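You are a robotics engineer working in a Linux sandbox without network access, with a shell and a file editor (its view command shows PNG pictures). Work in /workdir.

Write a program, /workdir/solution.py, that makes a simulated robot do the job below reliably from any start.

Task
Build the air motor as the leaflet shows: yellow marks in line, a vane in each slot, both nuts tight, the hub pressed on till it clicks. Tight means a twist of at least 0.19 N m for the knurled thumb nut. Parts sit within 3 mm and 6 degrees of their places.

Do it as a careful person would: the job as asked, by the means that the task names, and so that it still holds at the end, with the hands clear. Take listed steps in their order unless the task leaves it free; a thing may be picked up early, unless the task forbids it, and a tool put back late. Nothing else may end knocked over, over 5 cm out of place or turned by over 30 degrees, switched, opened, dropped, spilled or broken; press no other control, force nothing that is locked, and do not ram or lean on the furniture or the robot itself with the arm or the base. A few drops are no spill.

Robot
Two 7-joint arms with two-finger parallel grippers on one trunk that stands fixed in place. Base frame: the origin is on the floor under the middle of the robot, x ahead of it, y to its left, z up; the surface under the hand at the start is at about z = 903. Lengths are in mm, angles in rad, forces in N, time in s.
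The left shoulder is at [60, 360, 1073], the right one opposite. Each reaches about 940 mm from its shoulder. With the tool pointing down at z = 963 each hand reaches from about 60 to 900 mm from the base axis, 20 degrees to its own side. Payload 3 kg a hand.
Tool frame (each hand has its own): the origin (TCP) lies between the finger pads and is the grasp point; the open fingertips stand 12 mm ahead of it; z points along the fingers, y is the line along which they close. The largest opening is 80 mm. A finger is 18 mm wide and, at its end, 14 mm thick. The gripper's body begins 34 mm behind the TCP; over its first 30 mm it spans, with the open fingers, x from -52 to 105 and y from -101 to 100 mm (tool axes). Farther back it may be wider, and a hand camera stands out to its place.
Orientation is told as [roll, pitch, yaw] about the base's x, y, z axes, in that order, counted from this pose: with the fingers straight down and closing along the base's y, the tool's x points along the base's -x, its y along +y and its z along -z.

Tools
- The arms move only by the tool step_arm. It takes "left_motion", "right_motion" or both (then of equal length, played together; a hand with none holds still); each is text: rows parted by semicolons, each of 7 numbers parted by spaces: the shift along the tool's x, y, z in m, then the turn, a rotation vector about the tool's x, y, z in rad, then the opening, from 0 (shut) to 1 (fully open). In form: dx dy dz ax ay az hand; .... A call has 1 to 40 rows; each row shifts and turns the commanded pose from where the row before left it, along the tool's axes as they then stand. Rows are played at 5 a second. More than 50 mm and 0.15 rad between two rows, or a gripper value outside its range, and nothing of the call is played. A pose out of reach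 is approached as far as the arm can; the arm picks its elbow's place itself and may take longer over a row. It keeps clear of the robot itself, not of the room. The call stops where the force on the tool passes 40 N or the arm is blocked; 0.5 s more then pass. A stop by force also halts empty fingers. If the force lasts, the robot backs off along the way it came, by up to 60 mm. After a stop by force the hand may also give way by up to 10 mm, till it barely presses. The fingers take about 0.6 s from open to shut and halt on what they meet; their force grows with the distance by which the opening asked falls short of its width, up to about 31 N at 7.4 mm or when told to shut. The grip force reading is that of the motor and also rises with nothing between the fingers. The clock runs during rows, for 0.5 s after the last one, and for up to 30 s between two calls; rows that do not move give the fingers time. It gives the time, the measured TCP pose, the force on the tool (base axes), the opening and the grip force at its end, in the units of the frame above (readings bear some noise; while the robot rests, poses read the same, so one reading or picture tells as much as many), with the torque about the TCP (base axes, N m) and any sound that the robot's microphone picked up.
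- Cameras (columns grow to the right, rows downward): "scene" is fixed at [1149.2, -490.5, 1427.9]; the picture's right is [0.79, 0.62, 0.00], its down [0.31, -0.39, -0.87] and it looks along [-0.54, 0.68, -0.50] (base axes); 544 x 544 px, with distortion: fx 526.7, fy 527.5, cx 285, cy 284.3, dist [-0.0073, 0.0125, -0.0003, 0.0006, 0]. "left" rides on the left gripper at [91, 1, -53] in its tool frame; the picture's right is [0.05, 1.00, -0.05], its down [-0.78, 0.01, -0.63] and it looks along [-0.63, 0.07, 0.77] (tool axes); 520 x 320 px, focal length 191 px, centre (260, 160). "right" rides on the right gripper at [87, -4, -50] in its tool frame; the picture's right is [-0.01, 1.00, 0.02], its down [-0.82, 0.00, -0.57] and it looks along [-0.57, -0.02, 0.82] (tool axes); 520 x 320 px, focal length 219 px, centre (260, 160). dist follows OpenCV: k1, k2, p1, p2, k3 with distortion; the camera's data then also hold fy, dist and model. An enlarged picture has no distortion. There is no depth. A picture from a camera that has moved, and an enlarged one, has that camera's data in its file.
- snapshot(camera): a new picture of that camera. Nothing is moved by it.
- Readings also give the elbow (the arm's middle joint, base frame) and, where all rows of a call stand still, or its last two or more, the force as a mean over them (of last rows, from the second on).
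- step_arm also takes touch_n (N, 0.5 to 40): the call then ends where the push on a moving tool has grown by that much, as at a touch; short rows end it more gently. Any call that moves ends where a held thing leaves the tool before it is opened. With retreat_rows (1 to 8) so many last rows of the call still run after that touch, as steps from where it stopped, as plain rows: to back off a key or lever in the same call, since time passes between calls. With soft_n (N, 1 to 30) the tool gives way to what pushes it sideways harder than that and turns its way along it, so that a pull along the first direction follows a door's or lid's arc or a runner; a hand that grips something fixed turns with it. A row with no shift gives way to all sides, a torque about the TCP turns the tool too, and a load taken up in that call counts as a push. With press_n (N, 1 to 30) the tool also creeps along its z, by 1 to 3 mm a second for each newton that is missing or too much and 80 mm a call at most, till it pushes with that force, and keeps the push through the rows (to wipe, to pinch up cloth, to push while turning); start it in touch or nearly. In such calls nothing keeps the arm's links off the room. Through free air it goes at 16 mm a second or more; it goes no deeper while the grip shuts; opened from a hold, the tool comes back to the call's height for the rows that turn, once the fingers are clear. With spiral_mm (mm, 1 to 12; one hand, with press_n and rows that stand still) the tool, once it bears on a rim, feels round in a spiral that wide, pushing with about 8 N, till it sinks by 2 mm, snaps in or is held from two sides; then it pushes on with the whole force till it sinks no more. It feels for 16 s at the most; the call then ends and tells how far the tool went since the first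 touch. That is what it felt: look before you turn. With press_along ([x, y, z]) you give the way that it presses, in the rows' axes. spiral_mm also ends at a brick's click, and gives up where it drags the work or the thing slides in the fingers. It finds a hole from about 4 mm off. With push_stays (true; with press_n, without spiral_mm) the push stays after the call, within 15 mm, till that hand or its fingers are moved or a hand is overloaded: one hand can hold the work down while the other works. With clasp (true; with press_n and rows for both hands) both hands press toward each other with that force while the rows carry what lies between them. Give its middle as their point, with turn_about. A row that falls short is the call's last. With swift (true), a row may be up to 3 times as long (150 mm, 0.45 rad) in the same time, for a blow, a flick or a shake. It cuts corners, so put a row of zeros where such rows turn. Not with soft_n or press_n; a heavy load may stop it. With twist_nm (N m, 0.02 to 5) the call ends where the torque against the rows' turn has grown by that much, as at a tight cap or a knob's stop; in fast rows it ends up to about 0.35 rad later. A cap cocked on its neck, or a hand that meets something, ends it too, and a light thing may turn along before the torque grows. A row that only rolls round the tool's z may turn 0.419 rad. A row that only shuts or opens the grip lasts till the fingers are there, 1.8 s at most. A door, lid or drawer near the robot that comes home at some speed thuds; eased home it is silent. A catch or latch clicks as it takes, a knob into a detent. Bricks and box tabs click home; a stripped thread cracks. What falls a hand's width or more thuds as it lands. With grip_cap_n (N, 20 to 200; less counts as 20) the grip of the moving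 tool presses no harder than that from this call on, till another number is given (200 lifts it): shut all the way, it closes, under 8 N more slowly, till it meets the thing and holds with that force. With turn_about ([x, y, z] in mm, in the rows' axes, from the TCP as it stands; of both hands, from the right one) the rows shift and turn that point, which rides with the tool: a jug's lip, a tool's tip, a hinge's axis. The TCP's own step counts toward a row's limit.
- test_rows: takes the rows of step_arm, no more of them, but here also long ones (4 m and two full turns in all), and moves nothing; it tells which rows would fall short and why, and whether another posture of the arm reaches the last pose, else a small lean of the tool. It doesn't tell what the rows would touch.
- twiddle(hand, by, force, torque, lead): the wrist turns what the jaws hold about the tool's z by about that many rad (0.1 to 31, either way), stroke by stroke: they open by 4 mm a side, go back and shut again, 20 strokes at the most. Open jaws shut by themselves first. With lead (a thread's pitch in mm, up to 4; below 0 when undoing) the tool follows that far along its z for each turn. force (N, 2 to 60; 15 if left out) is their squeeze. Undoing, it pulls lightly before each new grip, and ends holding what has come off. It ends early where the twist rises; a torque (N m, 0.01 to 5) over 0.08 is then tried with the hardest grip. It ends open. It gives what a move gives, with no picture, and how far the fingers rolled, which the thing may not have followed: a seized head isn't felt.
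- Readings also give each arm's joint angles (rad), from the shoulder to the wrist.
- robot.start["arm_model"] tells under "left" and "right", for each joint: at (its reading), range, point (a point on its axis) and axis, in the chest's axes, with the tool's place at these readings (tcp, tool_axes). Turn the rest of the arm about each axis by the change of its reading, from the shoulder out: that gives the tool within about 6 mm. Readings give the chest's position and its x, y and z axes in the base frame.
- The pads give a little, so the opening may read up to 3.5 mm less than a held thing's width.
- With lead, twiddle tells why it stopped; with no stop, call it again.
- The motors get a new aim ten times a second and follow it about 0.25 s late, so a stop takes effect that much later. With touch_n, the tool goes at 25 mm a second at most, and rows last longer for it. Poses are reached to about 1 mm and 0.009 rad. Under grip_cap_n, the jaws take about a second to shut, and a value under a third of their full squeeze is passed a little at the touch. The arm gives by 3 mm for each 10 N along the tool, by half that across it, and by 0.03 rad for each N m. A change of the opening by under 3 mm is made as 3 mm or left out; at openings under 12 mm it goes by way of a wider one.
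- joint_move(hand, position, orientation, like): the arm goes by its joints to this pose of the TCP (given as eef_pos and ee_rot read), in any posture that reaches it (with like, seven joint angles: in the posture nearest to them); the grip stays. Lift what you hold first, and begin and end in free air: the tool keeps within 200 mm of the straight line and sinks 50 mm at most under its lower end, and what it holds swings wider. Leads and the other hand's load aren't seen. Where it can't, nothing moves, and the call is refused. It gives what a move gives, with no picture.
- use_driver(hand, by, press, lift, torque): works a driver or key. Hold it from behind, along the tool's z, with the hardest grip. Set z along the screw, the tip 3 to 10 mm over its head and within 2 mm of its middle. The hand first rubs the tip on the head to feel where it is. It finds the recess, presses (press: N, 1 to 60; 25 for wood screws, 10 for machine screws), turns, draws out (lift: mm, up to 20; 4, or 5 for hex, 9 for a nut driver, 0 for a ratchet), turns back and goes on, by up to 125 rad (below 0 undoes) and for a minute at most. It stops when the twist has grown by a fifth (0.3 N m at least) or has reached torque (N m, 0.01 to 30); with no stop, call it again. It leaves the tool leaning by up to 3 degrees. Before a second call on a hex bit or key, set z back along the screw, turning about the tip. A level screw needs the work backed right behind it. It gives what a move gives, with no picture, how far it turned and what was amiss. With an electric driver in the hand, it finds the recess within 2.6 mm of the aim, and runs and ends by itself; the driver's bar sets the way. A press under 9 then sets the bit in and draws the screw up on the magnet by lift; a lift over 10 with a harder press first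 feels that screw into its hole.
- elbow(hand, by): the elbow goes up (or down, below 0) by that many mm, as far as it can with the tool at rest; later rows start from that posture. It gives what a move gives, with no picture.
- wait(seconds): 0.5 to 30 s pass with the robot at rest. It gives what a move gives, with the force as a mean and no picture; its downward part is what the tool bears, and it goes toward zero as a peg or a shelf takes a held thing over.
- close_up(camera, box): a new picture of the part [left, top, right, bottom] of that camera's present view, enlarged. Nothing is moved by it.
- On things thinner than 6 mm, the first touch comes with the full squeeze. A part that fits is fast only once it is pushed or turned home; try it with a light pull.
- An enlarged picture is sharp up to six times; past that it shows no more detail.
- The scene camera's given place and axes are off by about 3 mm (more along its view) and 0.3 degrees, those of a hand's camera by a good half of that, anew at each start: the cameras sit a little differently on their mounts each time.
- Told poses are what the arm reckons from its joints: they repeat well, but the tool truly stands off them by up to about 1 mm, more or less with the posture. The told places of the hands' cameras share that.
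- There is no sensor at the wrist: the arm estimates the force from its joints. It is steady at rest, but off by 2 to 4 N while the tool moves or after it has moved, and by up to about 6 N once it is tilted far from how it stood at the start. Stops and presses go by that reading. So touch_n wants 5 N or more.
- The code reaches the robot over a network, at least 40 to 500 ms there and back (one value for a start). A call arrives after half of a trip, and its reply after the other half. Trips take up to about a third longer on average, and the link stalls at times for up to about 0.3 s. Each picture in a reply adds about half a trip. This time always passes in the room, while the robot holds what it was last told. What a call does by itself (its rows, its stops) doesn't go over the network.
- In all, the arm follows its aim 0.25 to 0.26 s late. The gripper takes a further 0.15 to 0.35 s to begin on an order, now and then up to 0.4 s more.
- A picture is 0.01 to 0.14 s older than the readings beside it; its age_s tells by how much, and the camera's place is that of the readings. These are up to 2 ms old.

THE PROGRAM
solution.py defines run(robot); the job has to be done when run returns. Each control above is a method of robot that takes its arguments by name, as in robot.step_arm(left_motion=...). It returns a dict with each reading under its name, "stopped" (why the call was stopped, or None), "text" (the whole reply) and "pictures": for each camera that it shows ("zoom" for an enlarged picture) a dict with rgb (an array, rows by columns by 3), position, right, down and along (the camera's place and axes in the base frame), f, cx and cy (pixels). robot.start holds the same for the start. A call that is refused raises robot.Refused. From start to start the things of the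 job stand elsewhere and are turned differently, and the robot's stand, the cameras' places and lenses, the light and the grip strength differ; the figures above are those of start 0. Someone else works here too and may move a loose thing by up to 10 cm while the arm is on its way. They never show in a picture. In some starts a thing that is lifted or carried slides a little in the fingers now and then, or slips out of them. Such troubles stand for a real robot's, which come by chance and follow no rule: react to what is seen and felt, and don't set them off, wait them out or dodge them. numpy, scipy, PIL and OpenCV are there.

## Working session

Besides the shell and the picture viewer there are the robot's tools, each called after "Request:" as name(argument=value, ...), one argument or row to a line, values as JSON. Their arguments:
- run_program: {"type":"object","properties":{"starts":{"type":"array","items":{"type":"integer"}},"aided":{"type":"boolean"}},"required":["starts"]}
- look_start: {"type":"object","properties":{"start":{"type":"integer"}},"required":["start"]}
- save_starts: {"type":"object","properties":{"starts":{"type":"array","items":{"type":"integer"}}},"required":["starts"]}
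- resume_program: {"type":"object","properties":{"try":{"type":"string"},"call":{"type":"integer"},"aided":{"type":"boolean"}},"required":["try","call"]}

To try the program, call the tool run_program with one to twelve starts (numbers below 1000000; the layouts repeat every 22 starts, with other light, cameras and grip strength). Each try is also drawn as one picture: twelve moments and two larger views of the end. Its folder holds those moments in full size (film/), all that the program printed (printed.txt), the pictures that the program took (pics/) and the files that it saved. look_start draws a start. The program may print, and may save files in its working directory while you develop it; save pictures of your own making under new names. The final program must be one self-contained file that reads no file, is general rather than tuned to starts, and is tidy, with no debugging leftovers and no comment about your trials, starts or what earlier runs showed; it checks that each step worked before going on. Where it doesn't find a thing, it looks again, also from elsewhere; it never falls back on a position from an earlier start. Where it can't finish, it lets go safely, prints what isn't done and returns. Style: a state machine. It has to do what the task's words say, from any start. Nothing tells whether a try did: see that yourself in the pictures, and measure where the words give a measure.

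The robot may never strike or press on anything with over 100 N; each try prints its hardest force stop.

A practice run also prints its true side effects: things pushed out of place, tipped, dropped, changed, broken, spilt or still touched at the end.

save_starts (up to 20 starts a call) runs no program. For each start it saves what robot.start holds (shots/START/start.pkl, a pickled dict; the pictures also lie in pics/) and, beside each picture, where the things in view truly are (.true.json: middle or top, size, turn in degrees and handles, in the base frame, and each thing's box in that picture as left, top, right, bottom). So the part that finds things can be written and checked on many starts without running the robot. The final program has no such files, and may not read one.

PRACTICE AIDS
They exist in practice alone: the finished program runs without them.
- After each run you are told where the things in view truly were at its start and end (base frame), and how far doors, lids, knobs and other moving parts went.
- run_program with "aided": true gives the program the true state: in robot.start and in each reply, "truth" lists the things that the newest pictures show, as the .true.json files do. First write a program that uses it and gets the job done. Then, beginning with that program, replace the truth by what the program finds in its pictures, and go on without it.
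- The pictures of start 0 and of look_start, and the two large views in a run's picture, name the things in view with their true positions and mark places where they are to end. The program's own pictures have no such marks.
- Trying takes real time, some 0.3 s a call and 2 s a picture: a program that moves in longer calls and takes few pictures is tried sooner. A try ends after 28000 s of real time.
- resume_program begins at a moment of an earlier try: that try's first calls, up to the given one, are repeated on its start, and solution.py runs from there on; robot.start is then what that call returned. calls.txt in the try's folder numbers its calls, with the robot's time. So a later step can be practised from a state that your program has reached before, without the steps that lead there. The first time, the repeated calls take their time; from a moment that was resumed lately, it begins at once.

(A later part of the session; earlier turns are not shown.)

```bash
cd /workdir && wc -l src/*.py dev/*.py && cat mk.sh
```

```text
  219 src/a_geometry.py
   84 src/b_parts.py
  173 src/c_vision.py
   86 src/d_bench.py
  178 src/e_arm.py
  194 src/f_plan.py
  208 src/g_find.py
  265 src/h_states.py
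   20 dev/colours.py
   45 dev/common.py
   25 dev/findtest.py
   49 dev/fing.py
   93 dev/harness.py
   97 dev/measure.py
   20 dev/plantest.py
   37 dev/survey_collect.py
   52 dev/xlib.py
 1845 total
#!/bin/bash
# mk.sh [python lines appended] : dev build with harness.  mk.sh final : clean build
cd /workdir
if [ "$1" = final ]; then cat src/*.py > solution.py; else
(echo 'import os; os.environ["OPENBLAS_NUM_THREADS"]="1"'; cat src/*.py dev/harness.py; echo 'cv2.setNumThreads(1)'; echo "$1") > solution.py; fi
python3 -m py_compile solution.py
```

```bash
cd /workdir && cat src/a_geometry.py src/b_parts.py src/c_vision.py
```

```text
import itertools
from dataclasses import dataclass
from enum import Enum, auto
from functools import lru_cache

import cv2
import numpy as np
from scipy.spatial.transform import Rotation

# ---------------------------------------------------------------- poses

UP = np.array([0.0, 0.0, 1.0])


def shift(x=0.0, y=0.0, z=0.0):
    pose = np.eye(4)
    pose[:3, 3] = x, y, z
    return pose


def turn(x=0.0, y=0.0, z=0.0):
    """The pose that turns by the rotation vector (x, y, z)."""
    pose = np.eye(4)
    pose[:3, :3] = cv2.Rodrigues(np.array([x, y, z], float))[0]
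    return pose


def inverse(pose):
    out = np.eye(4)
    out[:3, :3] = pose[:3, :3].T
    out[:3, 3] = -pose[:3, 3] @ pose[:3, :3]
    return out


def carry(pose, points):
    return np.asarray(points, float) @ pose[:3, :3].T + pose[:3, 3]


def carry_each(poses, points):
    return points @ poses[:, :3, :3].transpose(0, 2, 1) + poses[:, None, :3, 3]


def raised(pose, height):
    return shift(z=height) @ pose


def placed(pose, point):
    """The same orientation at another place."""
    out = pose.copy()
    out[:3, 3] = point
    return out


def turned(pose, vector, about=None):
    """The pose turned by a rotation vector in base axes, about a point or its own origin."""
    about = pose[:3, 3] if about is None else np.asarray(about, float)
    return shift(*about) @ turn(*vector) @ shift(*-about) @ pose


def turn_between(start, end):
    """The rotation vector, in base axes, from one pose to another."""
    return Rotation.from_matrix(end[:3, :3] @ start[:3, :3].T).as_rotvec()


def length(vector):
    return float(np.linalg.norm(vector))


def gap(one, other):
    """How far apart two poses are, in mm at a hand's breadth from their origins."""
    return length((one - other)[:3, 3]) + 100 * length(turn_between(one, other))


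def unit(vectors):
    return vectors / (np.linalg.norm(vectors, axis=-1, keepdims=True) + 1e-12)


def tilt_of(pose):
    return np.arccos(np.clip(pose[..., 2, 2], -1, 1))


def yaw_of(vector):
    return float(np.arctan2(vector[1], vector[0]))


def wrapped(angle, period=2 * np.pi):
    return (angle + period / 2) % period - period / 2


def spread_over(low, high, step):
    return np.linspace(low, high, int(np.ceil((high - low) / step)) + 1)


def lattice(half_sizes, step):
    """The points of a grid round the origin."""
    lines = [np.arange(-int(half / step), int(half / step) + 1) * float(step) for half in half_sizes]
    return np.stack(np.meshgrid(*lines, indexing="ij"), -1).reshape(-1, len(lines))


def spins(count):
    return np.array([turn(z=2 * np.pi * k / count) for k in range(count)])


DOWN = turn(y=np.pi)

# ---------------------------------------------------------------- shapes


class Block:
    """A box with rounded upright corners; with full rounding, a cylinder."""

    def __init__(self, half_x, half_y, low, high, radius=0.0, at=(0.0, 0.0), yaw=0.0):
        self.half = np.array([half_x, half_y], float)
        self.low, self.high, self.radius, self.at, self.yaw = low, high, radius, np.array(at), yaw
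        self.pose = turn(z=yaw) @ shift(*at)
        signs = np.array([[1, 1], [-1, 1], [-1, -1], [1, -1]])
        corners = np.unique(signs * (self.half - radius), axis=0)
        self.corners = carry(self.pose, np.c_[corners, np.zeros(len(corners))])
        angles = yaw + np.linspace(0, 2 * np.pi, 24 if radius else 4, endpoint=False)
        sides = np.c_[np.cos(angles), np.sin(angles), 0 * angles]
        self.normals = np.vstack([sides, UP, -UP])
        self.offsets = np.r_[(sides @ self.corners.T).max(1) + 0.99 * radius, high, -low]

    def scaled(self, size):
        return Block(*self.half * size, self.low * size, self.high * size, self.radius * size, self.at * size, self.yaw)

    def hides(self, points, eye, margin):
        """Which of the points the block, grown by margin, hides from the eye."""
        outside = points @ self.normals.T - self.offsets - margin
        rate = (eye - points) @ self.normals.T + 1e-9
        crossing = -outside / rate
        enter = np.where(rate < 0, crossing, 0).max(1)
        leave = np.where(rate > 0, crossing, 1).min(1)
        return np.maximum(enter, 0) < np.minimum(leave, 1)

    def distance(self, points):
        local = carry(inverse(self.pose), points)
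        over = np.abs(local[..., :2]) - self.half + self.radius
        side = np.linalg.norm(np.maximum(over, 0), axis=-1) + np.minimum(over.max(-1), 0) - self.radius
        end = np.maximum(self.low - local[..., 2], local[..., 2] - self.high)
        return np.hypot(np.maximum(side, 0), np.maximum(end, 0)) + np.minimum(np.maximum(side, end), 0)

    def rim(self, z):
        """The outline at one height, as a polyline."""
        inner, points = self.half - self.radius, []
        for k, sign in enumerate(([1, 1], [-1, 1], [-1, -1], [1, -1])):
            angles = (k + np.linspace(0, 1, 13)) * np.pi / 2
            points.append(sign * inner + self.radius * np.c_[np.cos(angles), np.sin(angles)])
        points = np.vstack(points + [points[0][:1]])
        return carry(self.pose, np.c_[points, np.full(len(points), z)])

    def skin(self, step):
        """Points spread over the block's surface."""
        face = np.array(list(itertools.product(*(spread_over(-half, half, step) for half in self.half), [self.low])))
        face = carry(self.pose, face)
        face = face[self.distance(face) < 1e-6]
        wall = along(self.rim(0), step)[0]
        return np.vstack([face, face + (self.high - self.low) * UP,
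                          *(wall + z * UP for z in spread_over(self.low, self.high, step))])

    def flanks(self, eye, step):
        """Points on the upright edges and outlines that the eye sees."""
        feet = self.corners
        if self.radius:
            away = (eye - feet) * [1, 1, 0]
            cos = np.minimum(self.radius / (np.linalg.norm(away, axis=1, keepdims=True) + 1e-9), 1)
            ahead = unit(away)
            across = ahead[:, [1, 0, 2]] * [-1, 1, 0] * np.sqrt(1 - cos ** 2)
            feet = np.vstack([feet + self.radius * (ahead * cos + side * across) for side in (-1, 1)])
        count = max(1, int((self.high - self.low) / step + 0.37))
        heights = self.low + (np.arange(count) + 0.5) / count * (self.high - self.low)
        return (feet[:, None] + heights[:, None] * UP).reshape(-1, 3)


def rod(radius, low, high, at=(0.0, 0.0)):
    return Block(radius, radius, low, high, radius, at)


def ring(radius, z, at=(0.0, 0.0), start=0.0, end=2 * np.pi):
    angles = np.linspace(start, end, 73)
    return np.c_[at[0] + radius * np.cos(angles), at[1] + radius * np.sin(angles), np.full(73, z)]


def along(line, step):
    """Evenly spread points of a polyline, and its direction at each."""
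    line = np.asarray(line, float)
    run = np.r_[0, np.cumsum(np.linalg.norm(np.diff(line, axis=0), axis=1))]
    count = max(1, int(run[-1] / step + 0.37))
    marks = (np.arange(count) + 0.5) / count * run[-1]
    before, after = (np.column_stack([np.interp(marks + d, run, c) for c in line.T]) for d in (-0.05, 0.05))
    return (before + after) / 2, unit(after - before)


class Shape:
    """A part: blocks for its bulk and polylines for the edges that pictures show of it."""

    def __init__(self, blocks, lines=(), step=3.0):
        self.blocks, self.lines = blocks, lines
        self.height = max(block.high for block in blocks)
        self.middle = np.array([0, 0, self.height / 2])
        self.skin = np.vstack([block.skin(step) for block in blocks])
        self.reach = float(np.linalg.norm(self.skin - self.middle, axis=1).max())
        self.sampled = {}

    def hides(self, points, eye, margin):
        return np.any([block.hides(points, eye, margin) for block in self.blocks], axis=0)

    def all_edges(self, eye, step):
        if step not in self.sampled:
            self.sampled[step] = [np.vstack(a) for a in zip(*(along(line, step) for line in self.lines))]
        points, ways = self.sampled[step]
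        flanks = np.vstack([block.flanks(eye, step) for block in self.blocks])
        return np.vstack([points, flanks]), np.vstack([ways, np.tile(UP, (len(flanks), 1))])

    def edges(self, eye, step):
        """Points and directions of the edges in sight of an eye, all in the shape's frame."""
        points, ways = self.all_edges(eye, step)
        seen = ~self.hides(points, eye, -0.1)
        return points[seen], ways[seen]


# ---------------------------------------------------------------- the gripper

FINGERTIP = 12.0
WIDEST = 80.0
PALM = Shape([Block(18.5, 101, -58, -34, 4), Block(26, 103, -75, -58, 8), Block(31, 104, -106, -75, 10),
              Block(17, 16.5, -80, -45, at=(-36, 0)), Block(14, 14, -90, -50, at=(96, 0)),
              Block(48, 14, -104, -64, at=(70, 0))], step=7.0)
WRIST = Shape([rod(62, -250, -106), rod(92, -150, -110)], step=20.0)


@lru_cache(maxsize=None)
def fingers(opening):
    sections = [(8.8, 0, 14.4, -5.5, 9.5), (6.8, 0, 14.4, 9.5, FINGERTIP), (9.3, 8.3, 19.0, -11, -5.5),
                (9.8, 11, 22.5, -17, -11), (10.6, 11, 26.4, -34, -17)]
    return Shape([Block(half, (outer - inner) / 2, low, high, at=(0, side * (opening + inner + outer) / 2))
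                  for side in (-1, 1) for half, inner, outer, low, high in sections], step=3.5)


def fingertip_edges(opening):
    """The edges of the fingertips as the hand's own camera sees them."""
    edges = [[(8.66, 9.43, -4.5), (8.66, 9.43, 7)], [(8.66, 14.35, -4.5), (8.66, 14.35, 7)],
             [(8.66, 2, -5.52), (8.66, 14, -5.52)], [(-8.66, 1.5, -5.52), (-8.66, 7.7, -5.52)],
             [(-8, 8.29, -5.52), (8, 8.29, -5.52)], [(6.7, 1.5, 11.32), (6.7, 13.5, 11.32)]]
    cores = [Block(1, 1, -1, 0, at=(0, side * (opening / 2 + 5))) for side in (-1, 1)]
    return Shape(cores, [(np.array(edge) + [0, opening / 2, 0]) * [1, side, 1] for edge in edges for side in (-1, 1)])


# ---------------------------------------------------------------- the kit, at its nominal size

TABLE_HEIGHT = 901.0
BOARD_CENTRE, BOARD_HALF, BOARD_THICKNESS = np.array([0.0, -30.0]), np.array([280.0, 120.0]), 12.0
STUD_X, STUD_TOP = 40.0, 99.0
DECK, CYLINDER_TOP, PLATE_TOP, POCKET_DEPTH = 32.0, 71.7, 84.7, 8.0
ROTOR_FOOT, ROTOR_FACE, ROTOR_LENGTH = 24.2, 46.8, 79.0
SHAFT_TOP = ROTOR_FOOT + ROTOR_LENGTH
VANE_RADIUS = 13.4


def kit_shapes(size):
    """Every shape stands on its own z = 0; the yellow marks face its -y."""
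    studs = [(side * STUD_X, 0) for side in (-1, 1)]
    quarters = np.arange(4) * np.pi / 2

    def slab(low, high):
        return Block(52, 28, low, high, 7.4)

    foot, deck = Block(84.4, 51.4, 0, 16), slab(16, DECK)
    stripe = [[(x, -28, DECK), (x, -28, 16), (x, -48, 16)] for x in (-4.1, 4.1)]
    base = ([foot, deck, *(rod(3, DECK, STUD_TOP, at) for at in studs)],
            [foot.rim(0), foot.rim(16), deck.rim(16), deck.rim(DECK), ring(15.3, DECK), *stripe])

    bearing = [rod(13.9, 0, 7.9)], [ring(13.8, 0), *(ring(r, 7.9) for r in (13.8, 11.74, 8.03, 6.85))]

    slots = [line for side in (-1, 1) for line in (
        [(8, side * 3.05, ROTOR_FACE), (19.5, side * 3.05, ROTOR_FACE)],
        [(8, side * 2.25, 7.8), (19.5, side * 2.25, 7.8)],
        [(19.9, side * 2.25, 7.8), (19.9, side * 2.25, ROTOR_FACE - 1)])]
    rotor = ([rod(19.96, 7.8, ROTOR_FACE), rod(6, 0, ROTOR_LENGTH)],
             [ring(4.8, 0), ring(6, 1.2), ring(4.8, ROTOR_LENGTH), ring(6, ROTOR_LENGTH - 1.2),
              *(ring(19.96, z, start=a + 0.17, end=a + 1.4) for a in quarters for z in (7.8, ROTOR_FACE)),
              *(carry(turn(z=a), line) for a in quarters for line in slots)])

    body = slab(0, 39.7)
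    cylinder = [body], [body.rim(0), body.rim(39.7), ring(22.5, 39.7, (0, 2.3)), *(ring(4.47, 39.7, at) for at in studs),
                        *([(x, -28, 0), (x, -28, 39.7), (x, -23.5, 39.7)] for x in (-4.1, 4.1))]

    blade = Block(6.1, 1.92, 0, 38.6)
    vane = [blade], [blade.rim(0), blade.rim(38.6)]

    lid = slab(0, 13)
    plate = [lid], [lid.rim(0), lid.rim(13), ring(15.3, 13), ring(7, 0), *(ring(3.3, z, at) for at in studs for z in (0, 13))]

    nut = ([rod(11.6, 5.2, 15.7), rod(6.9, 0, 5.2)],
           [ring(11.6, 15.7), ring(11.6, 5.2), ring(6.9, 0), ring(3.3, 0), ring(3.3, 15.7)])

    dogs = [Block(2.66, 3, 23.55, 29.75, at=(7.32, 0), yaw=k * 2 * np.pi / 3) for k in range(3)]
    hub = ([rod(10.95, 0, 23.55), *dogs],
           [ring(10.95, 0), ring(10.95, 23.55), ring(7.3, 0), *(dog.rim(29.75) for dog in dogs)])

    drawn = dict(base=base, bearing=bearing, rotor=rotor, cylinder=cylinder, vane=vane, plate=plate, nut=nut, hub=hub)
    return {name: Shape([block.scaled(size) for block in blocks], [np.array(line) * size for line in lines])
            for name, (blocks, lines) in drawn.items()}


# ---------------------------------------------------------------- pictures


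def camera_pose(picture):
    pose = shift(*picture["position"])
    left, _, right = np.linalg.svd(np.column_stack([picture[k] for k in ("right", "down", "along")]))
    pose[:3, :3] = left @ right
    return pose


def sample(image, pixels):
    """The image's values at an array of pixels (rows by columns by 2)."""
    pixels = pixels.astype(np.float32)
    return cv2.remap(image, pixels[..., 0], pixels[..., 1], cv2.INTER_LINEAR, borderMode=cv2.BORDER_REPLICATE)


class View:
    """A picture, the place of its camera, and the things known to stand in its way."""

    DIRECTIONS = 12

    def __init__(self, picture, pose, screens=()):
        self.pose, self.eye, self.screens = pose, pose[:3, 3], list(screens)
        self.focal = picture["f"]
        self.centre = np.array([picture["cx"], picture["cy"]]) - 0.5
        self.rgb = cv2.GaussianBlur(picture["rgb"].astype(np.float32), (0, 0), 0.8)
        self.size = np.array(self.rgb.shape[1::-1])
        gx, gy = (cv2.Scharr(self.rgb, -1, *order, scale=1 / 32) for order in ((1, 0), (0, 1)))
        tensor = np.dstack([(gx * gx).sum(2), (gx * gy).sum(2), (gy * gy).sum(2)])
        grain = float(np.percentile(tensor[..., 0] + tensor[..., 2], 35))
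        self.tensor = tensor / (6 * grain + 2.0)
        self.maps, self.grey = {}, None

    def project(self, points):
        local = (points - self.eye) @ self.pose[:3, :3]
        return local[..., :2] / np.maximum(local[..., 2:], 1.0) * self.focal + self.centre

    def inside(self, pixels, border=3):
        return ((pixels > border) & (pixels < self.size - 1 - border)).all(-1)

    def pixels_per_mm(self, point):
        return self.focal / max((point - self.eye) @ self.pose[:3, 2], 1.0)

    def unscreened(self, points, others=()):
        clear = np.ones(len(points), bool)
        for shape, pose in [*self.screens, *others]:
            back = inverse(pose)
            local, eye = carry(back, points), carry(back, self.eye)
            rays = unit(local - eye)
            near = np.linalg.norm(np.cross(rays, shape.middle - eye), axis=1) < shape.reach + 1
            if near.any():
                clear[near] &= ~shape.hides(local[near], eye, 0.4)
        return clear

    def outline(self, shape, pose, step, others=(), size=1.0):
        """A shape's edge points in sight, and the direction across each edge in the picture."""
        points, ways = shape.edges(carry(inverse(pose), self.eye) / size, step)
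        points, ways = carry(pose, points * size), ways @ pose[:3, :3].T
        run = self.project(points + 0.1 * ways) - self.project(points)
        keep = self.unscreened(points, others)
        keep &= np.linalg.norm(run, axis=1) > 0.025 * self.pixels_per_mm(pose[:3, 3])
        return points[keep], unit(run[keep])[:, ::-1] * [1, -1]

    @staticmethod
    def edge_strength(tensor, nx, ny):
        """The slope across a direction, and from 0 to 1 how clearly an edge runs along it."""
        total = tensor[..., 0] + tensor[..., 2]
        across = np.maximum(tensor[..., 0] * nx * nx + 2 * tensor[..., 1] * nx * ny + tensor[..., 2] * ny * ny, 0)
        return np.sqrt(across), np.clip((5 * across - 4 * total - 0.4) / (total + 1), 0, 1)

    def edges_near(self, pixels, normals, reach):
        """Offsets and strengths of the picture's edges along each normal."""
        steps = np.arange(-reach - 1, reach + 2)
        lines = pixels[:, None] + normals[:, None] * steps[:, None]
        beside = normals[:, None, ::-1] * [1, -1]
        tensor = sum(sample(self.tensor, lines + k * beside) for k in (-1.5, 0, 1.5)) / 3
        slope, strength = self.edge_strength(tensor, normals[:, :1], normals[:, 1:])
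        before, here, after = slope[:, :-2], slope[:, 1:-1], slope[:, 2:]
        peak = (here > before) & (here >= after)
        offsets = steps[1:-1] + peak * 0.5 * (before - after) / np.minimum(before - 2 * here + after, -1e-6)
        return offsets, peak * strength[:, 1:-1]

    def edge_maps(self, slack, point):
        """For each direction, how much likelier than by chance an edge is within slack mm of each pixel."""
        if slack not in self.maps:
            reach = int(np.clip(round(slack * self.pixels_per_mm(point)), 1, 12))
            grid = np.dstack(np.meshgrid(*map(np.arange, self.size))).astype(np.float32)
            disc = cv2.getStructuringElement(cv2.MORPH_ELLIPSE, (2 * reach + 1,) * 2)
            maps = []
            for angle in np.arange(self.DIRECTIONS) * np.pi / self.DIRECTIONS:
                normal = np.array([np.cos(angle), np.sin(angle)], np.float32)
                slope, strength = self.edge_strength(self.tensor, *normal)
                crest = (slope >= sample(slope, grid + normal)) & (slope >= sample(slope, grid - normal))
                hit = cv2.GaussianBlur(cv2.dilate(strength * crest, disc), (0, 0), 0.6 * reach)
                maps.append(100 * (hit - 0.6 * cv2.blur(hit, (8 * reach + 9,) * 2)))
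            self.maps = {slack: np.pad(np.array(maps, np.int8)[:, 1:-1, 1:-1], ((0, 0), (1, 1), (1, 1)))}
        return self.maps[slack]


def scan(shape, pose, moves, views, slack, others=(), step=2.0):
    """How well the shape's edges meet the pictures' edges, within slack mm, for each shift of the pose."""
    total, count = np.zeros(len(moves)), np.zeros(len(moves))
    middle = carry(pose, shape.middle)
    for view in views:
        share = view.inside(view.project(middle + moves), 0)
        if not share.any():
            continue
        points, normals = view.outline(shape, pose, step, others)
        maps = view.edge_maps(slack, middle)
        bins = np.rint(np.arctan2(normals[:, 1], normals[:, 0]) / np.pi * view.DIRECTIONS).astype(int) % view.DIRECTIONS
        local = ((points - view.eye) @ view.pose[:3, :3]).astype(np.float32).T
        moved = (moves[share] @ view.pose[:3, :3]).astype(np.float32).T[..., None]
        gain = np.float32(view.focal) / (local[2] + moved[2])
        column, row = (np.clip(((local[k] + moved[k]) * gain + np.float32(view.centre[k] + 0.5)).astype(np.int32),
                               0, view.size[k] - 1) for k in (0, 1))
        total[share] += maps[bins, row, column].sum(1) / 100
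        count[share] += len(points)
    return total / (count + 8)


@dataclass
class Fit:
    pose: np.ndarray
    support: float
    size: float = 1.0


def fit(shape, pose, views, spread, others=(), widths=(1.2, 0.6, 0.3, 0.15), axes=np.eye(4), size_spread=1e-6):
    """Pull the shape's edges onto the pictures' edges.

    spread: how far the pose may be off along and about the given axes (mm and rad).
    The support is the share of the edges in sight that the pictures bear out.
    """
    axes, size, support = axes[:3, :3], 1.0, 0.0
    stiffness = np.maximum([*spread, size_spread], 1e-6) ** -2.0
    moved = np.zeros(7)
    step = 1.0 if shape.reach < 45 else 2.0
    for width in widths:
        middle = carry(pose, shape.middle * size)
        measured = []
        for view in views:
            points, normals = view.outline(shape, pose, step, others, size)
            keep = view.inside(view.project(points))
            if keep.sum() < 5:
                continue
            points, normals = points[keep], normals[keep]
            pixels = view.project(points)
            pull = np.column_stack([((view.project(points + 0.01 * a) - pixels) * normals).sum(1) for a in axes.T]) * 100
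            lever = (points - middle) @ axes
            slope = np.c_[pull, np.cross(lever, pull), (lever * pull).sum(1)]
            blur = max(width * view.pixels_per_mm(middle), 0.6)
            measured.append((slope, blur, *view.edges_near(pixels, normals, int(3 * blur) + 2)))
        if not measured:
            return Fit(pose, 0.0, size)
        change = np.zeros(7)
        for _ in range(8):
            matrix, vector, borne = np.diag(stiffness), -stiffness * moved, []
            for slope, blur, offsets, strengths in measured:
                miss = (offsets - (slope @ change)[:, None]) / blur
                belief = strengths * np.exp(-0.5 * miss ** 2)
                belief /= (belief.sum(1, keepdims=True) + 0.15) * 6 * blur ** 2
                matrix += slope.T @ (slope * belief.sum(1, keepdims=True))
                vector += slope.T @ (belief * offsets).sum(1)
                borne.append((np.minimum(2 * strengths, 1) * (np.abs(miss) < 2)).max(1))
            change = np.linalg.solve(matrix, vector)
        support = float(np.concatenate(borne).mean())
        moved += change
        size *= 1 + change[6]
        pose = turned(pose, axes @ change[3:6])
        pose = placed(pose, middle + axes @ change[:3] - pose[:3, :3] @ shape.middle * size)
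    return Fit(pose, support, size)
```

```bash
cd /workdir && cat src/d_bench.py src/e_arm.py
```

```text
# ---------------------------------------------------------------- what is known of the bench


@dataclass(eq=False)
class Thing:
    kind: str
    shape: Shape
    pose: np.ndarray

    @property
    def middle(self):
        return carry(self.pose, self.shape.middle)

    @property
    def skin(self):
        return carry(self.pose, self.shape.skin)


class Bench:
    """The motor as far as it is built, the loose parts, and points on whatever else stands about."""

    def __init__(self, base_pose, size):
        self.size, self.shapes = size, kit_shapes(size)
        self.base = Thing("base", self.shapes["base"], base_pose)
        self.built, self.loose, self.clutter = [self.base], [], np.zeros((0, 3))

    @property
    def board_top(self):
        return self.base.pose[2, 3]

    @property
    def table_top(self):
        return self.board_top - BOARD_THICKNESS * self.size

    def at(self, x=0.0, y=0.0, z=0.0):
        """The pose at a nominal place in the frame of the motor's base."""
        return self.base.pose @ shift(x * self.size, y * self.size, z * self.size)

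    def beyond_board(self, points):
        """How far outside the board's outline each point is; below zero, inside."""
        local = carry(inverse(self.at(*BOARD_CENTRE)), points)[..., :2]
        return (np.abs(local) - BOARD_HALF * self.size).max(-1)

    def floor(self, points):
        return np.where(self.beyond_board(points) < 0, self.board_top, self.table_top)

    def fitted(self, kind):
        return [thing for thing in self.built if thing.kind == kind]

    def others(self, *without):
        return [(thing.shape, thing.pose) for thing in self.built + self.loose if thing not in without]

    def move_motor(self, base_pose):
        change = base_pose @ inverse(self.base.pose)
        for thing in self.built:
            thing.pose = change @ thing.pose


class Relief:
    """A map of the heights round a place, each raised to the highest within a margin."""

    def __init__(self, bench, centre, half, margin, without=None):
        reach = 2 if margin < 3 else 4
        self.cell, self.corner = margin / reach, centre[:2] - half
        self.count = int(2 * half / self.cell) + 1
        heights = np.full((self.count, self.count), bench.table_top, np.float32)
        board = Block(*BOARD_HALF, -1, 0, at=BOARD_CENTRE).scaled(bench.size)
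        blocks = [(board, bench.base.pose)] + [(b, pose) for shape, pose in bench.others(without) for b in shape.blocks]
        hulls = [carry(pose, np.vstack([block.rim(block.low), block.rim(block.high)])) for block, pose in blocks]
        for hull in sorted(hulls, key=lambda points: points[:, 2].max()):
            outline = np.rint((hull[:, :2] - self.corner)[:, ::-1] / self.cell).astype(np.int32)
            cv2.fillConvexPoly(heights, cv2.convexHull(outline), float(hull[:, 2].max()))
        near = bench.clutter[(np.abs(bench.clutter - centre)[:, :2] < half).all(1)]
        np.maximum.at(heights, self.cells(near), near[:, 2])
        disc = np.linalg.norm(lattice((reach, reach), 1), axis=1) < reach + 0.3
        self.heights = cv2.dilate(heights, disc.reshape(2 * reach + 1, -1).astype(np.uint8))

    def cells(self, points):
        cells = np.clip(((points[..., :2] - self.corner) / self.cell + 0.5).astype(int), 0, self.count - 1)
        return cells[..., 0], cells[..., 1]

    def headroom(self, points):
        """The least height above the map, for each set of points."""
        return (points[..., 2] - self.heights[self.cells(points)]).min(-1)


# ---------------------------------------------------------------- arms


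class Chain:
    """Forward and inverse kinematics of one arm, for many postures at once."""

    MARGINS = np.array([0.12, 0.12, 0.12, 0.12, 0.2, 0.15, 0.35])
    STRETCHED = 0.62

    def __init__(self, model, chest):
        self.rest = np.array(model["at"])
        self.low, self.high = np.array(model["range"]).T + [self.MARGINS, -self.MARGINS]
        self.low[3] = self.STRETCHED
        self.points = carry(chest, model["point"])
        self.axes = unit(np.array(model["axis"]) @ chest[:3, :3].T)
        self.tool = shift(*model["tcp"])
        self.tool[:3, :3] = np.array(model["tool_axes"]).T
        self.tool = chest @ self.tool
        self.shoulder = self.points[0]
        self.crosses = [np.cross(np.eye(3), axis) for axis in self.axes]

    def forward(self, joints):
        """Tool poses, and a point and the axis of each joint, for rows of joint angles."""
        poses = np.tile(np.eye(4), (len(joints), 1, 1))
        points, axes = [], []
        for angle, point, axis, cross in zip((joints - self.rest).T, self.points, self.axes, self.crosses):
            points.append(poses[:, :3, :3] @ point + poses[:, :3, 3])
            axes.append(poses[:, :3, :3] @ axis)
            step = np.tile(np.eye(4), (len(joints), 1, 1))
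            angle = angle[:, None, None]
            step[:, :3, :3] += np.sin(angle) * cross + (1 - np.cos(angle)) * (cross @ cross)
            step[:, :3, 3] = point - step[:, :3, :3] @ point
            poses = poses @ step
        return poses @ self.tool, np.stack(points, 1), np.stack(axes, 1)

    def solve(self, goals, seeds, rounds=25):
        """Joint angles with the elbow up, and whether each goal is reached."""
        goals = np.asarray(goals)
        joints = np.array(np.broadcast_to(seeds, (len(goals), 7)))
        for _ in range(rounds):
            poses, points, axes = self.forward(joints)
            twist = Rotation.from_matrix(goals[:, :3, :3] @ poses[:, :3, :3].transpose(0, 2, 1)).as_rotvec()
            error = np.c_[(goals - poses)[:, :3, 3] / 300, twist, -0.03 * joints[:, 2]]
            slope = np.zeros((len(goals), 7, 7))
            slope[..., :3] = np.cross(axes, poses[:, None, :3, 3] - points) / 300
            slope[..., 3:6] = axes
            slope[:, 2, 6] = 0.03
            step = np.linalg.solve(slope @ slope.transpose(0, 2, 1) + 1e-3 * np.eye(7), slope @ error[..., None])[..., 0]
            step /= np.maximum(1, np.abs(step).max(1, keepdims=True) / 0.35)
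            joints = np.clip(joints + step, self.low, self.high)
        return joints, np.abs(error[:, :6]).max(1) < 0.003

    def postures(self, goals):
        """As solve, beginning from a plain posture that faces each goal."""
        goals = np.asarray(goals)
        out = goals[:, :3, 3] - self.shoulder
        bearing = np.arctan2(out[:, 1], out[:, 0])
        heading = np.arctan2(-goals[:, 0, 1] - goals[:, 1, 0], goals[:, 1, 1] - goals[:, 0, 0])
        sense = np.sign(self.axes[0, 2])
        seeds = np.tile([0.0, 0.3, 0.0, 1.7, 0.0, 1.1, 0.0], (len(goals), 1))
        seeds[:, 0] = sense * bearing
        middle = (self.low[6] + self.high[6]) / 2
        seeds[:, 6] = middle + wrapped(sense * (bearing - heading) - middle)
        return self.solve(goals, seeds)

    def strain(self, joints):
        """A cost that grows as the arm nears the end of its reach or of a joint's range."""
        room = np.minimum(joints - self.low, self.high - joints)
        return np.maximum(0.3 - room, 0).sum(1)


class Setback(Exception):
    """A step did not work."""


class Arm:
    """One arm with its gripper and its camera. The aim is the commanded pose, to which rows add."""

    def __init__(self, robot, name):
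        self.robot, self.name = robot, name
        self.note(robot.start)
        self.aim, self.opening = self.pose, WIDEST
        chest = shift(*robot.start["chest position"])
        chest[:3, :3] = np.array(robot.start["chest axes"]).T
        self.chain = Chain(robot.start["arm_model"][name], chest)
        self.side = np.sign(self.chain.shoulder[1])
        picture = robot.start["pictures"][name]
        self.mount, self.mount_error = inverse(self.pose) @ camera_pose(picture), np.eye(4)
        self.focal, self.frame = picture["f"], np.array(picture["rgb"].shape[1::-1], float)

    def note(self, reply):
        self.reply = reply
        roll, pitch, yaw = reply[f"{self.name}_ee_rot"]
        self.pose = shift(*reply[f"{self.name}_eef_pos"]) @ turn(z=yaw) @ turn(y=pitch) @ turn(x=roll) @ DOWN
        self.joints = np.array(reply[f"{self.name}_joint angles"])
        self.width = reply[f"{self.name}_gripper_width"]

    def heard(self, sound):
        return any(sound in line for line in self.reply["text"].lower().splitlines() if "sound" in line)

    def play(self, poses, **options):
        """Play one row for each pose; tell whether the rows ran to their end."""
        for first in range(0, len(poses), 40):
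            aims, rows = [self.aim], []
            for pose in poses[first:first + 40]:
                change = inverse(aims[-1]) @ pose
                way, twist = change[:3, 3].round(1), turn_between(np.eye(4), change).round(3)
                aims.append(aims[-1] @ shift(*way) @ turn(*twist))
                rows.append(" ".join(f"{value:.4f}" for value in (*way / 1000, *twist, self.opening / WIDEST)))
            self.note(self.robot.step_arm(**{f"{self.name}_motion": ";".join(rows)}, **options))
            self.aim, stop = aims[-1], self.reply["stopped"]
            if stop and "row's line" not in stop:
                self.aim = self.pose
            elif stop or "press_n" in options:
                nearest = min(aims, key=lambda aim: gap(aim, self.pose))
                self.aim = raised(nearest, self.pose[2, 3] - nearest[2, 3])
            if stop:
                return False
        return True

    def move(self, *goals, pace=30.0, swing=0.14, **options):
        """Go through the poses, by at most pace mm and swing rad a row."""
        poses = [self.aim]
        for goal in goals:
            start = poses[-1]
            way, twist = (goal - start)[:3, 3], turn_between(start, goal)
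            count = int(max(length(way) / pace, length(twist) / swing)) + 1
            poses += [shift(*way * share) @ turned(start, twist * share) for share in np.arange(1, count + 1) / count]
        return self.play(poses[1:], **options)

    def go(self, *goals, **options):
        """Move through free air and come to rest."""
        if not self.move(*goals, goals[-1], **options):
            raise Setback(f"the {self.name} arm was {self.reply['stopped']}")
        self.aim = turned(shift(*0.2 * (self.pose - self.aim)[:3, 3]) @ self.aim, 0.2 * turn_between(self.aim, self.pose))

    def feel_down(self, goal, force=8.0, pace=2.5):
        """Go straight down until the goal or a touch that repeats; tell how far above the goal that is."""
        height = np.inf
        while not self.move(goal, pace=pace, touch_n=force) and self.pose[2, 3] < height - 0.7:
            height, pace = self.pose[2, 3], min(pace, 1.5)
        return self.pose[2, 3] - goal[2, 3]

    def push_down(self, force, rows=6, **options):
        self.play([self.aim] * rows, press_n=force, press_along=[float(v) for v in -self.aim[2, :3]], **options)

    def set_opening(self, opening):
        self.opening = opening
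        self.play([self.aim] * (3 + int(abs(opening - self.width) / 25)))

    def view_of(self, picture):
        self.pose = camera_pose(picture) @ inverse(self.mount)
        return View(picture, self.pose @ self.mount_error @ self.mount, [(fingers(round(self.width)), self.pose)])

    def wide_view(self):
        return self.view_of(self.robot.snapshot(camera=self.name)["pictures"][self.name])

    def close_view(self, point, span):
        """An enlarged picture that takes in span mm round a point."""
        local = carry(inverse(self.pose @ self.mount), point)
        gain = self.focal / max(local[2], 1.0)
        half = self.frame / 2 * np.clip(span * gain / self.frame[1], 1 / 6, 1)
        middle = np.clip(self.frame / 2 + local[:2] * gain, half, self.frame - half)
        box = [float(v) for v in (*(middle - half), *(middle + half))]
        return self.view_of(self.robot.close_up(camera=self.name, box=box)["pictures"]["zoom"])

    def calibrate(self):
        """Find where the camera truly sits, from how it sees the open fingertips."""
        view = self.close_view(carry(self.pose, [5, 0, 0]), 74)
        view.screens = []
        tool, tips = self.pose, fingertip_edges(WIDEST)
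        moves = lattice((4.1, 4.1, 4.1), 0.8)
        guess = shift(*moves[scan(tips, tool, moves, [view], 0.6, step=1.0).argmax()]) @ tool
        found = fit(tips, guess, [view], (2, 2, 2, 0.002, 0.002, 0.002), widths=(0.8, 0.4, 0.2, 0.15))
        if found.support > 0.3:
            self.mount_error = inverse(found.pose) @ tool @ self.mount_error
```

```bash
cd /workdir && cat src/f_plan.py
```

```text
# ---------------------------------------------------------------- planning

# Ways to take each part: the turn that brings the closing line onto y, the width between the pads,
# the points at which the pads may meet the part and their depths on the pad, the better ones first, and a cost.
HOLDS = {
    "bearing": [(turn(), 27.8, [(0, 0, 5.9)], (9.2, 10.0), 0)],
    "rotor": [(turn(), 12.0, [(0, 0, 63), (0, 0, 69)], (3.0,), 0)],
    "cylinder": [(turn(z=half) @ side, width, [(x, 0, 0) + point for x in (0,)], (6.5, 8.5), cost)
                 for half in (0, np.pi)
                 for side, width, point, cost in ((turn(), 56.0, 35.7 * UP, 0), (turn(), 56.0, 4 * UP, 2),
                                                  (turn(x=np.pi / 2), 39.7, np.array([0, 23, 20]), 2),
                                                  (turn(x=np.pi / 2), 39.7, np.array([0, -23, 20]), 2))],
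    "vane": [(turn(), 3.9, [(3.5, 0, 35), (-3.5, 0, 35)], (7.0, 9.0), 0),
             (turn(z=np.pi / 2), 12.3, [(0, 0, 32)], (7.0, 10.5), 2)],
    "plate": [(turn(), 56.0, [(x, 0, 7.5) for x in (0, 15, -15)], (6.0, 8.5), 0)],
    "nut": [(turn(), 23.2, [(0, 0, 10.5)], (4.0, 6.5, 8.5), 0)],
    "hub": [(turn(), 21.9, [(0, 0, 17)], (4.0, 6.5, 8.5), 0)],
}
ROUND = ("bearing", "rotor", "nut", "hub")
LEANS = np.radians(np.arange(-180, 180, 7.5))
ROLLS = np.radians([0, 4, -4, 8, -8, 12, -12, 16, -16])
STEEPEST_LEAN, STEEPEST_ROLL = np.radians(76), np.radians(25)


@dataclass
class Grip:
    """The tool's pose in the part's frame."""
    pose: np.ndarray
    width: float
    depth: float
    cost: float

    @property
    def opening(self):
        return min(round(1.1 * self.width) + 11, WIDEST)

    @property
    def release(self):
        return max(round(self.width) + 7, 13)


@dataclass
class Goals:
    """Poses in which a part may be let go, their costs, and the height from which it is lowered to them."""
    poses: np.ndarray
    costs: np.ndarray
    rise: float


@dataclass
class Reach:
    """One way for an arm to take up a pose."""
    cost: float
    index: int = 0
    pose: np.ndarray = None
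    joints: np.ndarray = None


@dataclass
class Plan:
    cost: float
    arm: Arm
    grip: Grip
    pick: Reach
    held: np.ndarray


@lru_cache(maxsize=None)
def grips_of(kind, shape, size):
    grips = []
    for side, width, points, depths, cost in HOLDS[kind]:
        for (i, point), (k, depth), lean in itertools.product(enumerate(points), enumerate(depths), LEANS):
            pose = shift(*np.array(point) * size) @ side @ turn(y=lean) @ DOWN @ shift(z=-depth)
            skin = carry(inverse(pose), shape.skin)
            behind = skin[skin[:, 2] < -30]
            if not len(behind) or all(block.distance(behind).min() > 3 for block in PALM.blocks):
                grips.append(Grip(pose, width * size, depth, cost + 0.15 * ((i + 1) // 2) + 0.2 * k))
    return grips


def likenesses(kind, pose):
    """The poses that a hand cannot tell from this one."""
    if kind in ROUND and np.sin(tilt_of(pose)) > 0.1:
        pose = pose @ turn(z=yaw_of(pose[2, :3]))
    return pose @ spins(36 if kind in ROUND else 1 if kind == "cylinder" else 2)


def slant_cost(poses):
    lean = np.pi - tilt_of(poses)
    fair = (lean < STEEPEST_LEAN) & (np.abs(poses[..., 2, 1]) < np.sin(STEEPEST_ROLL))
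    return np.where(fair, 0.5 * lean + 2 * lean ** 2, np.inf)


class Site:
    """Rates poses of the tool near one place by their clearance and by how easily an arm reaches them."""

    def __init__(self, bench, centre, without=None):
        def reliefs(half, *levels):
            return [(Relief(bench, centre, half, side, without), above, cost) for side, above, cost in levels]

        self.for_fingers = reliefs(130, (0.9, 0.0, np.inf), (2.0, 0.0, 0.6), (4.5, 0.0, 0.3))
        self.for_palm = reliefs(260, (4.0, 2.0, np.inf), (8.0, 5.0, 0.4), (16.0, 10.0, 0.15))
        self.for_wrist = reliefs(400, (16.0, 8.0, np.inf), (35.0, 20.0, 0.3))
        self.for_forearm = Relief(bench, centre, 600, 70.0, without)

    def crowding(self, poses, opening):
        costs = slant_cost(poses)
        for shape, levels in ((fingers(opening), self.for_fingers), (PALM, self.for_palm), (WRIST, self.for_wrist)):
            free = np.isfinite(costs)
            points = carry_each(poses[free], shape.skin)
            for relief, above, cost in levels:
                costs[free] += np.where(relief.headroom(points) < above, cost, 0)
        return costs

    def best_reach(self, arm, poses, costs, rise):
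        """The cheapest of the poses that the arm reaches, there and also rise mm higher."""
        wrists = poses[:, :3, 3] - 210 * poses[:, :3, 2]
        costs = np.where(np.linalg.norm(wrists - arm.chain.shoulder, axis=1) < 815, costs, np.inf)
        chosen = np.flatnonzero(np.isfinite(costs))
        if not len(chosen):
            return Reach(np.inf)
        joints, reached = arm.chain.postures(np.vstack([raised(poses[chosen], rise), poses[chosen]]))
        points = arm.chain.forward(joints)[1]
        forearm = points[:, 5:6] + np.linspace(0, 0.6, 5)[:, None] * (points[:, 3:4] - points[:, 5:6])
        reached &= self.for_forearm.headroom(forearm) > 70
        effort = arm.chain.strain(joints) + 0.02 * np.abs(joints - arm.joints).sum(1)
        costs = costs[chosen] + np.where(reached, effort, np.inf).reshape(2, -1).max(0)
        best = costs.argmin()
        return Reach(costs[best], chosen[best], poses[chosen[best]], joints[best])


def plan_move(bench, arms, thing, goals):
    """The best arm and grip to take a thing to one of the goals, or None."""
    grips = grips_of(thing.kind, thing.shape, bench.size)
    holds = np.array([grip.pose for grip in grips])[:, None]
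    picks, places = likenesses(thing.kind, thing.pose) @ holds, goals.poses @ holds
    bounds = [grip.cost for grip in grips] + slant_cost(picks).min(1) + (slant_cost(places) + goals.costs).min(1)
    here, there = Site(bench, thing.middle, thing), Site(bench, goals.poses[0, :3, 3], thing)
    best, limit = None, np.inf
    for index in np.argsort(bounds):
        if bounds[index] >= limit:
            break
        grip = grips[index]
        place_costs = there.crowding(places[index], grip.release) + goals.costs
        rolls = np.array([shift(z=grip.depth) @ turn(x=roll) @ shift(z=-grip.depth) for roll in ROLLS])
        tools, pick_costs = (picks[index][:, None] @ rolls).reshape(-1, 4, 4), None
        for arm in arms:
            place = there.best_reach(arm, places[index], place_costs, goals.rise)
            if np.isinf(place.cost):
                continue
            if pick_costs is None:
                pick_costs = here.crowding(tools, grip.opening) + np.resize(4 * np.abs(ROLLS), len(tools))
            pick = here.best_reach(arm, tools, pick_costs, 30)
            cost = grip.cost + pick.cost + place.cost
            if cost < (best.cost if best else np.inf):
                held = inverse(picks[index, pick.index // len(ROLLS)]) @ thing.pose
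                best, limit = Plan(cost, arm, grip, pick, held), min(cost, bounds[index] + 0.7)
    return best


def travel(bench, arm, goal, joints, load=None):
    """Take the tool to a pose, along the sweep of the joints but high enough to clear everything."""
    count = int(max(np.abs(joints - arm.joints).max() / 0.12, length((goal - arm.pose)[:3, 3]) / 28)) + 2
    shares = np.linspace(0, 1, count)
    postures = arm.joints + shares[:, None] * (joints - arm.joints)
    path = arm.chain.forward(postures)[0]
    slips = np.array([np.r_[(true - told)[:3, 3], turn_between(told, true)]
                      for told, true in ((path[0], arm.aim), (path[-1], goal))])
    slips = np.c_[1 - shares, shares] @ slips
    path = np.array([shift(*slip[:3]) @ turned(pose, slip[3:]) for pose, slip in zip(path, slips)])
    bulk = np.vstack([fingers(round(arm.width)).skin[::3], PALM.skin, WRIST.skin])
    if load:
        bulk = np.vstack([bulk, carry(inverse(arm.pose), load.skin)])
    relief = Relief(bench, path[count // 2, :3, 3], 900, 20.0, load)
    heights = path[:, 2, 3] + np.maximum(14 - relief.headroom(carry_each(path, bulk)), 0)
    heights = np.max([heights, np.r_[heights[1:], 0], np.r_[0, heights[:-1]]], axis=0)
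    path[:, 2, 3] = np.minimum(np.maximum.accumulate(heights), np.maximum.accumulate(heights[::-1])[::-1])
    arm.go(*path, goal)
    if gap(goal, arm.pose) > 8:
        raise Setback(f"the {arm.name} arm fell short")


def plan_look(bench, arms, point, offset):
    """An arm and a reach that bring a point to a given place in the tool's frame."""
    turns = np.vstack([spins(24) @ DOWN @ turn(y=pitch) for pitch in np.radians([0, 15, -15, 30, -30, 45, -45])])
    poses = shift(*point) @ turns @ shift(*-np.array(offset))
    site = Site(bench, point)
    costs = site.crowding(raised(poses, -15), WIDEST)
    arm, reach = min(((arm, site.best_reach(arm, poses, costs, 0)) for arm in arms), key=lambda way: way[1].cost)
    if np.isinf(reach.cost):
        raise Setback("no camera can be brought near enough")
    return arm, reach
```

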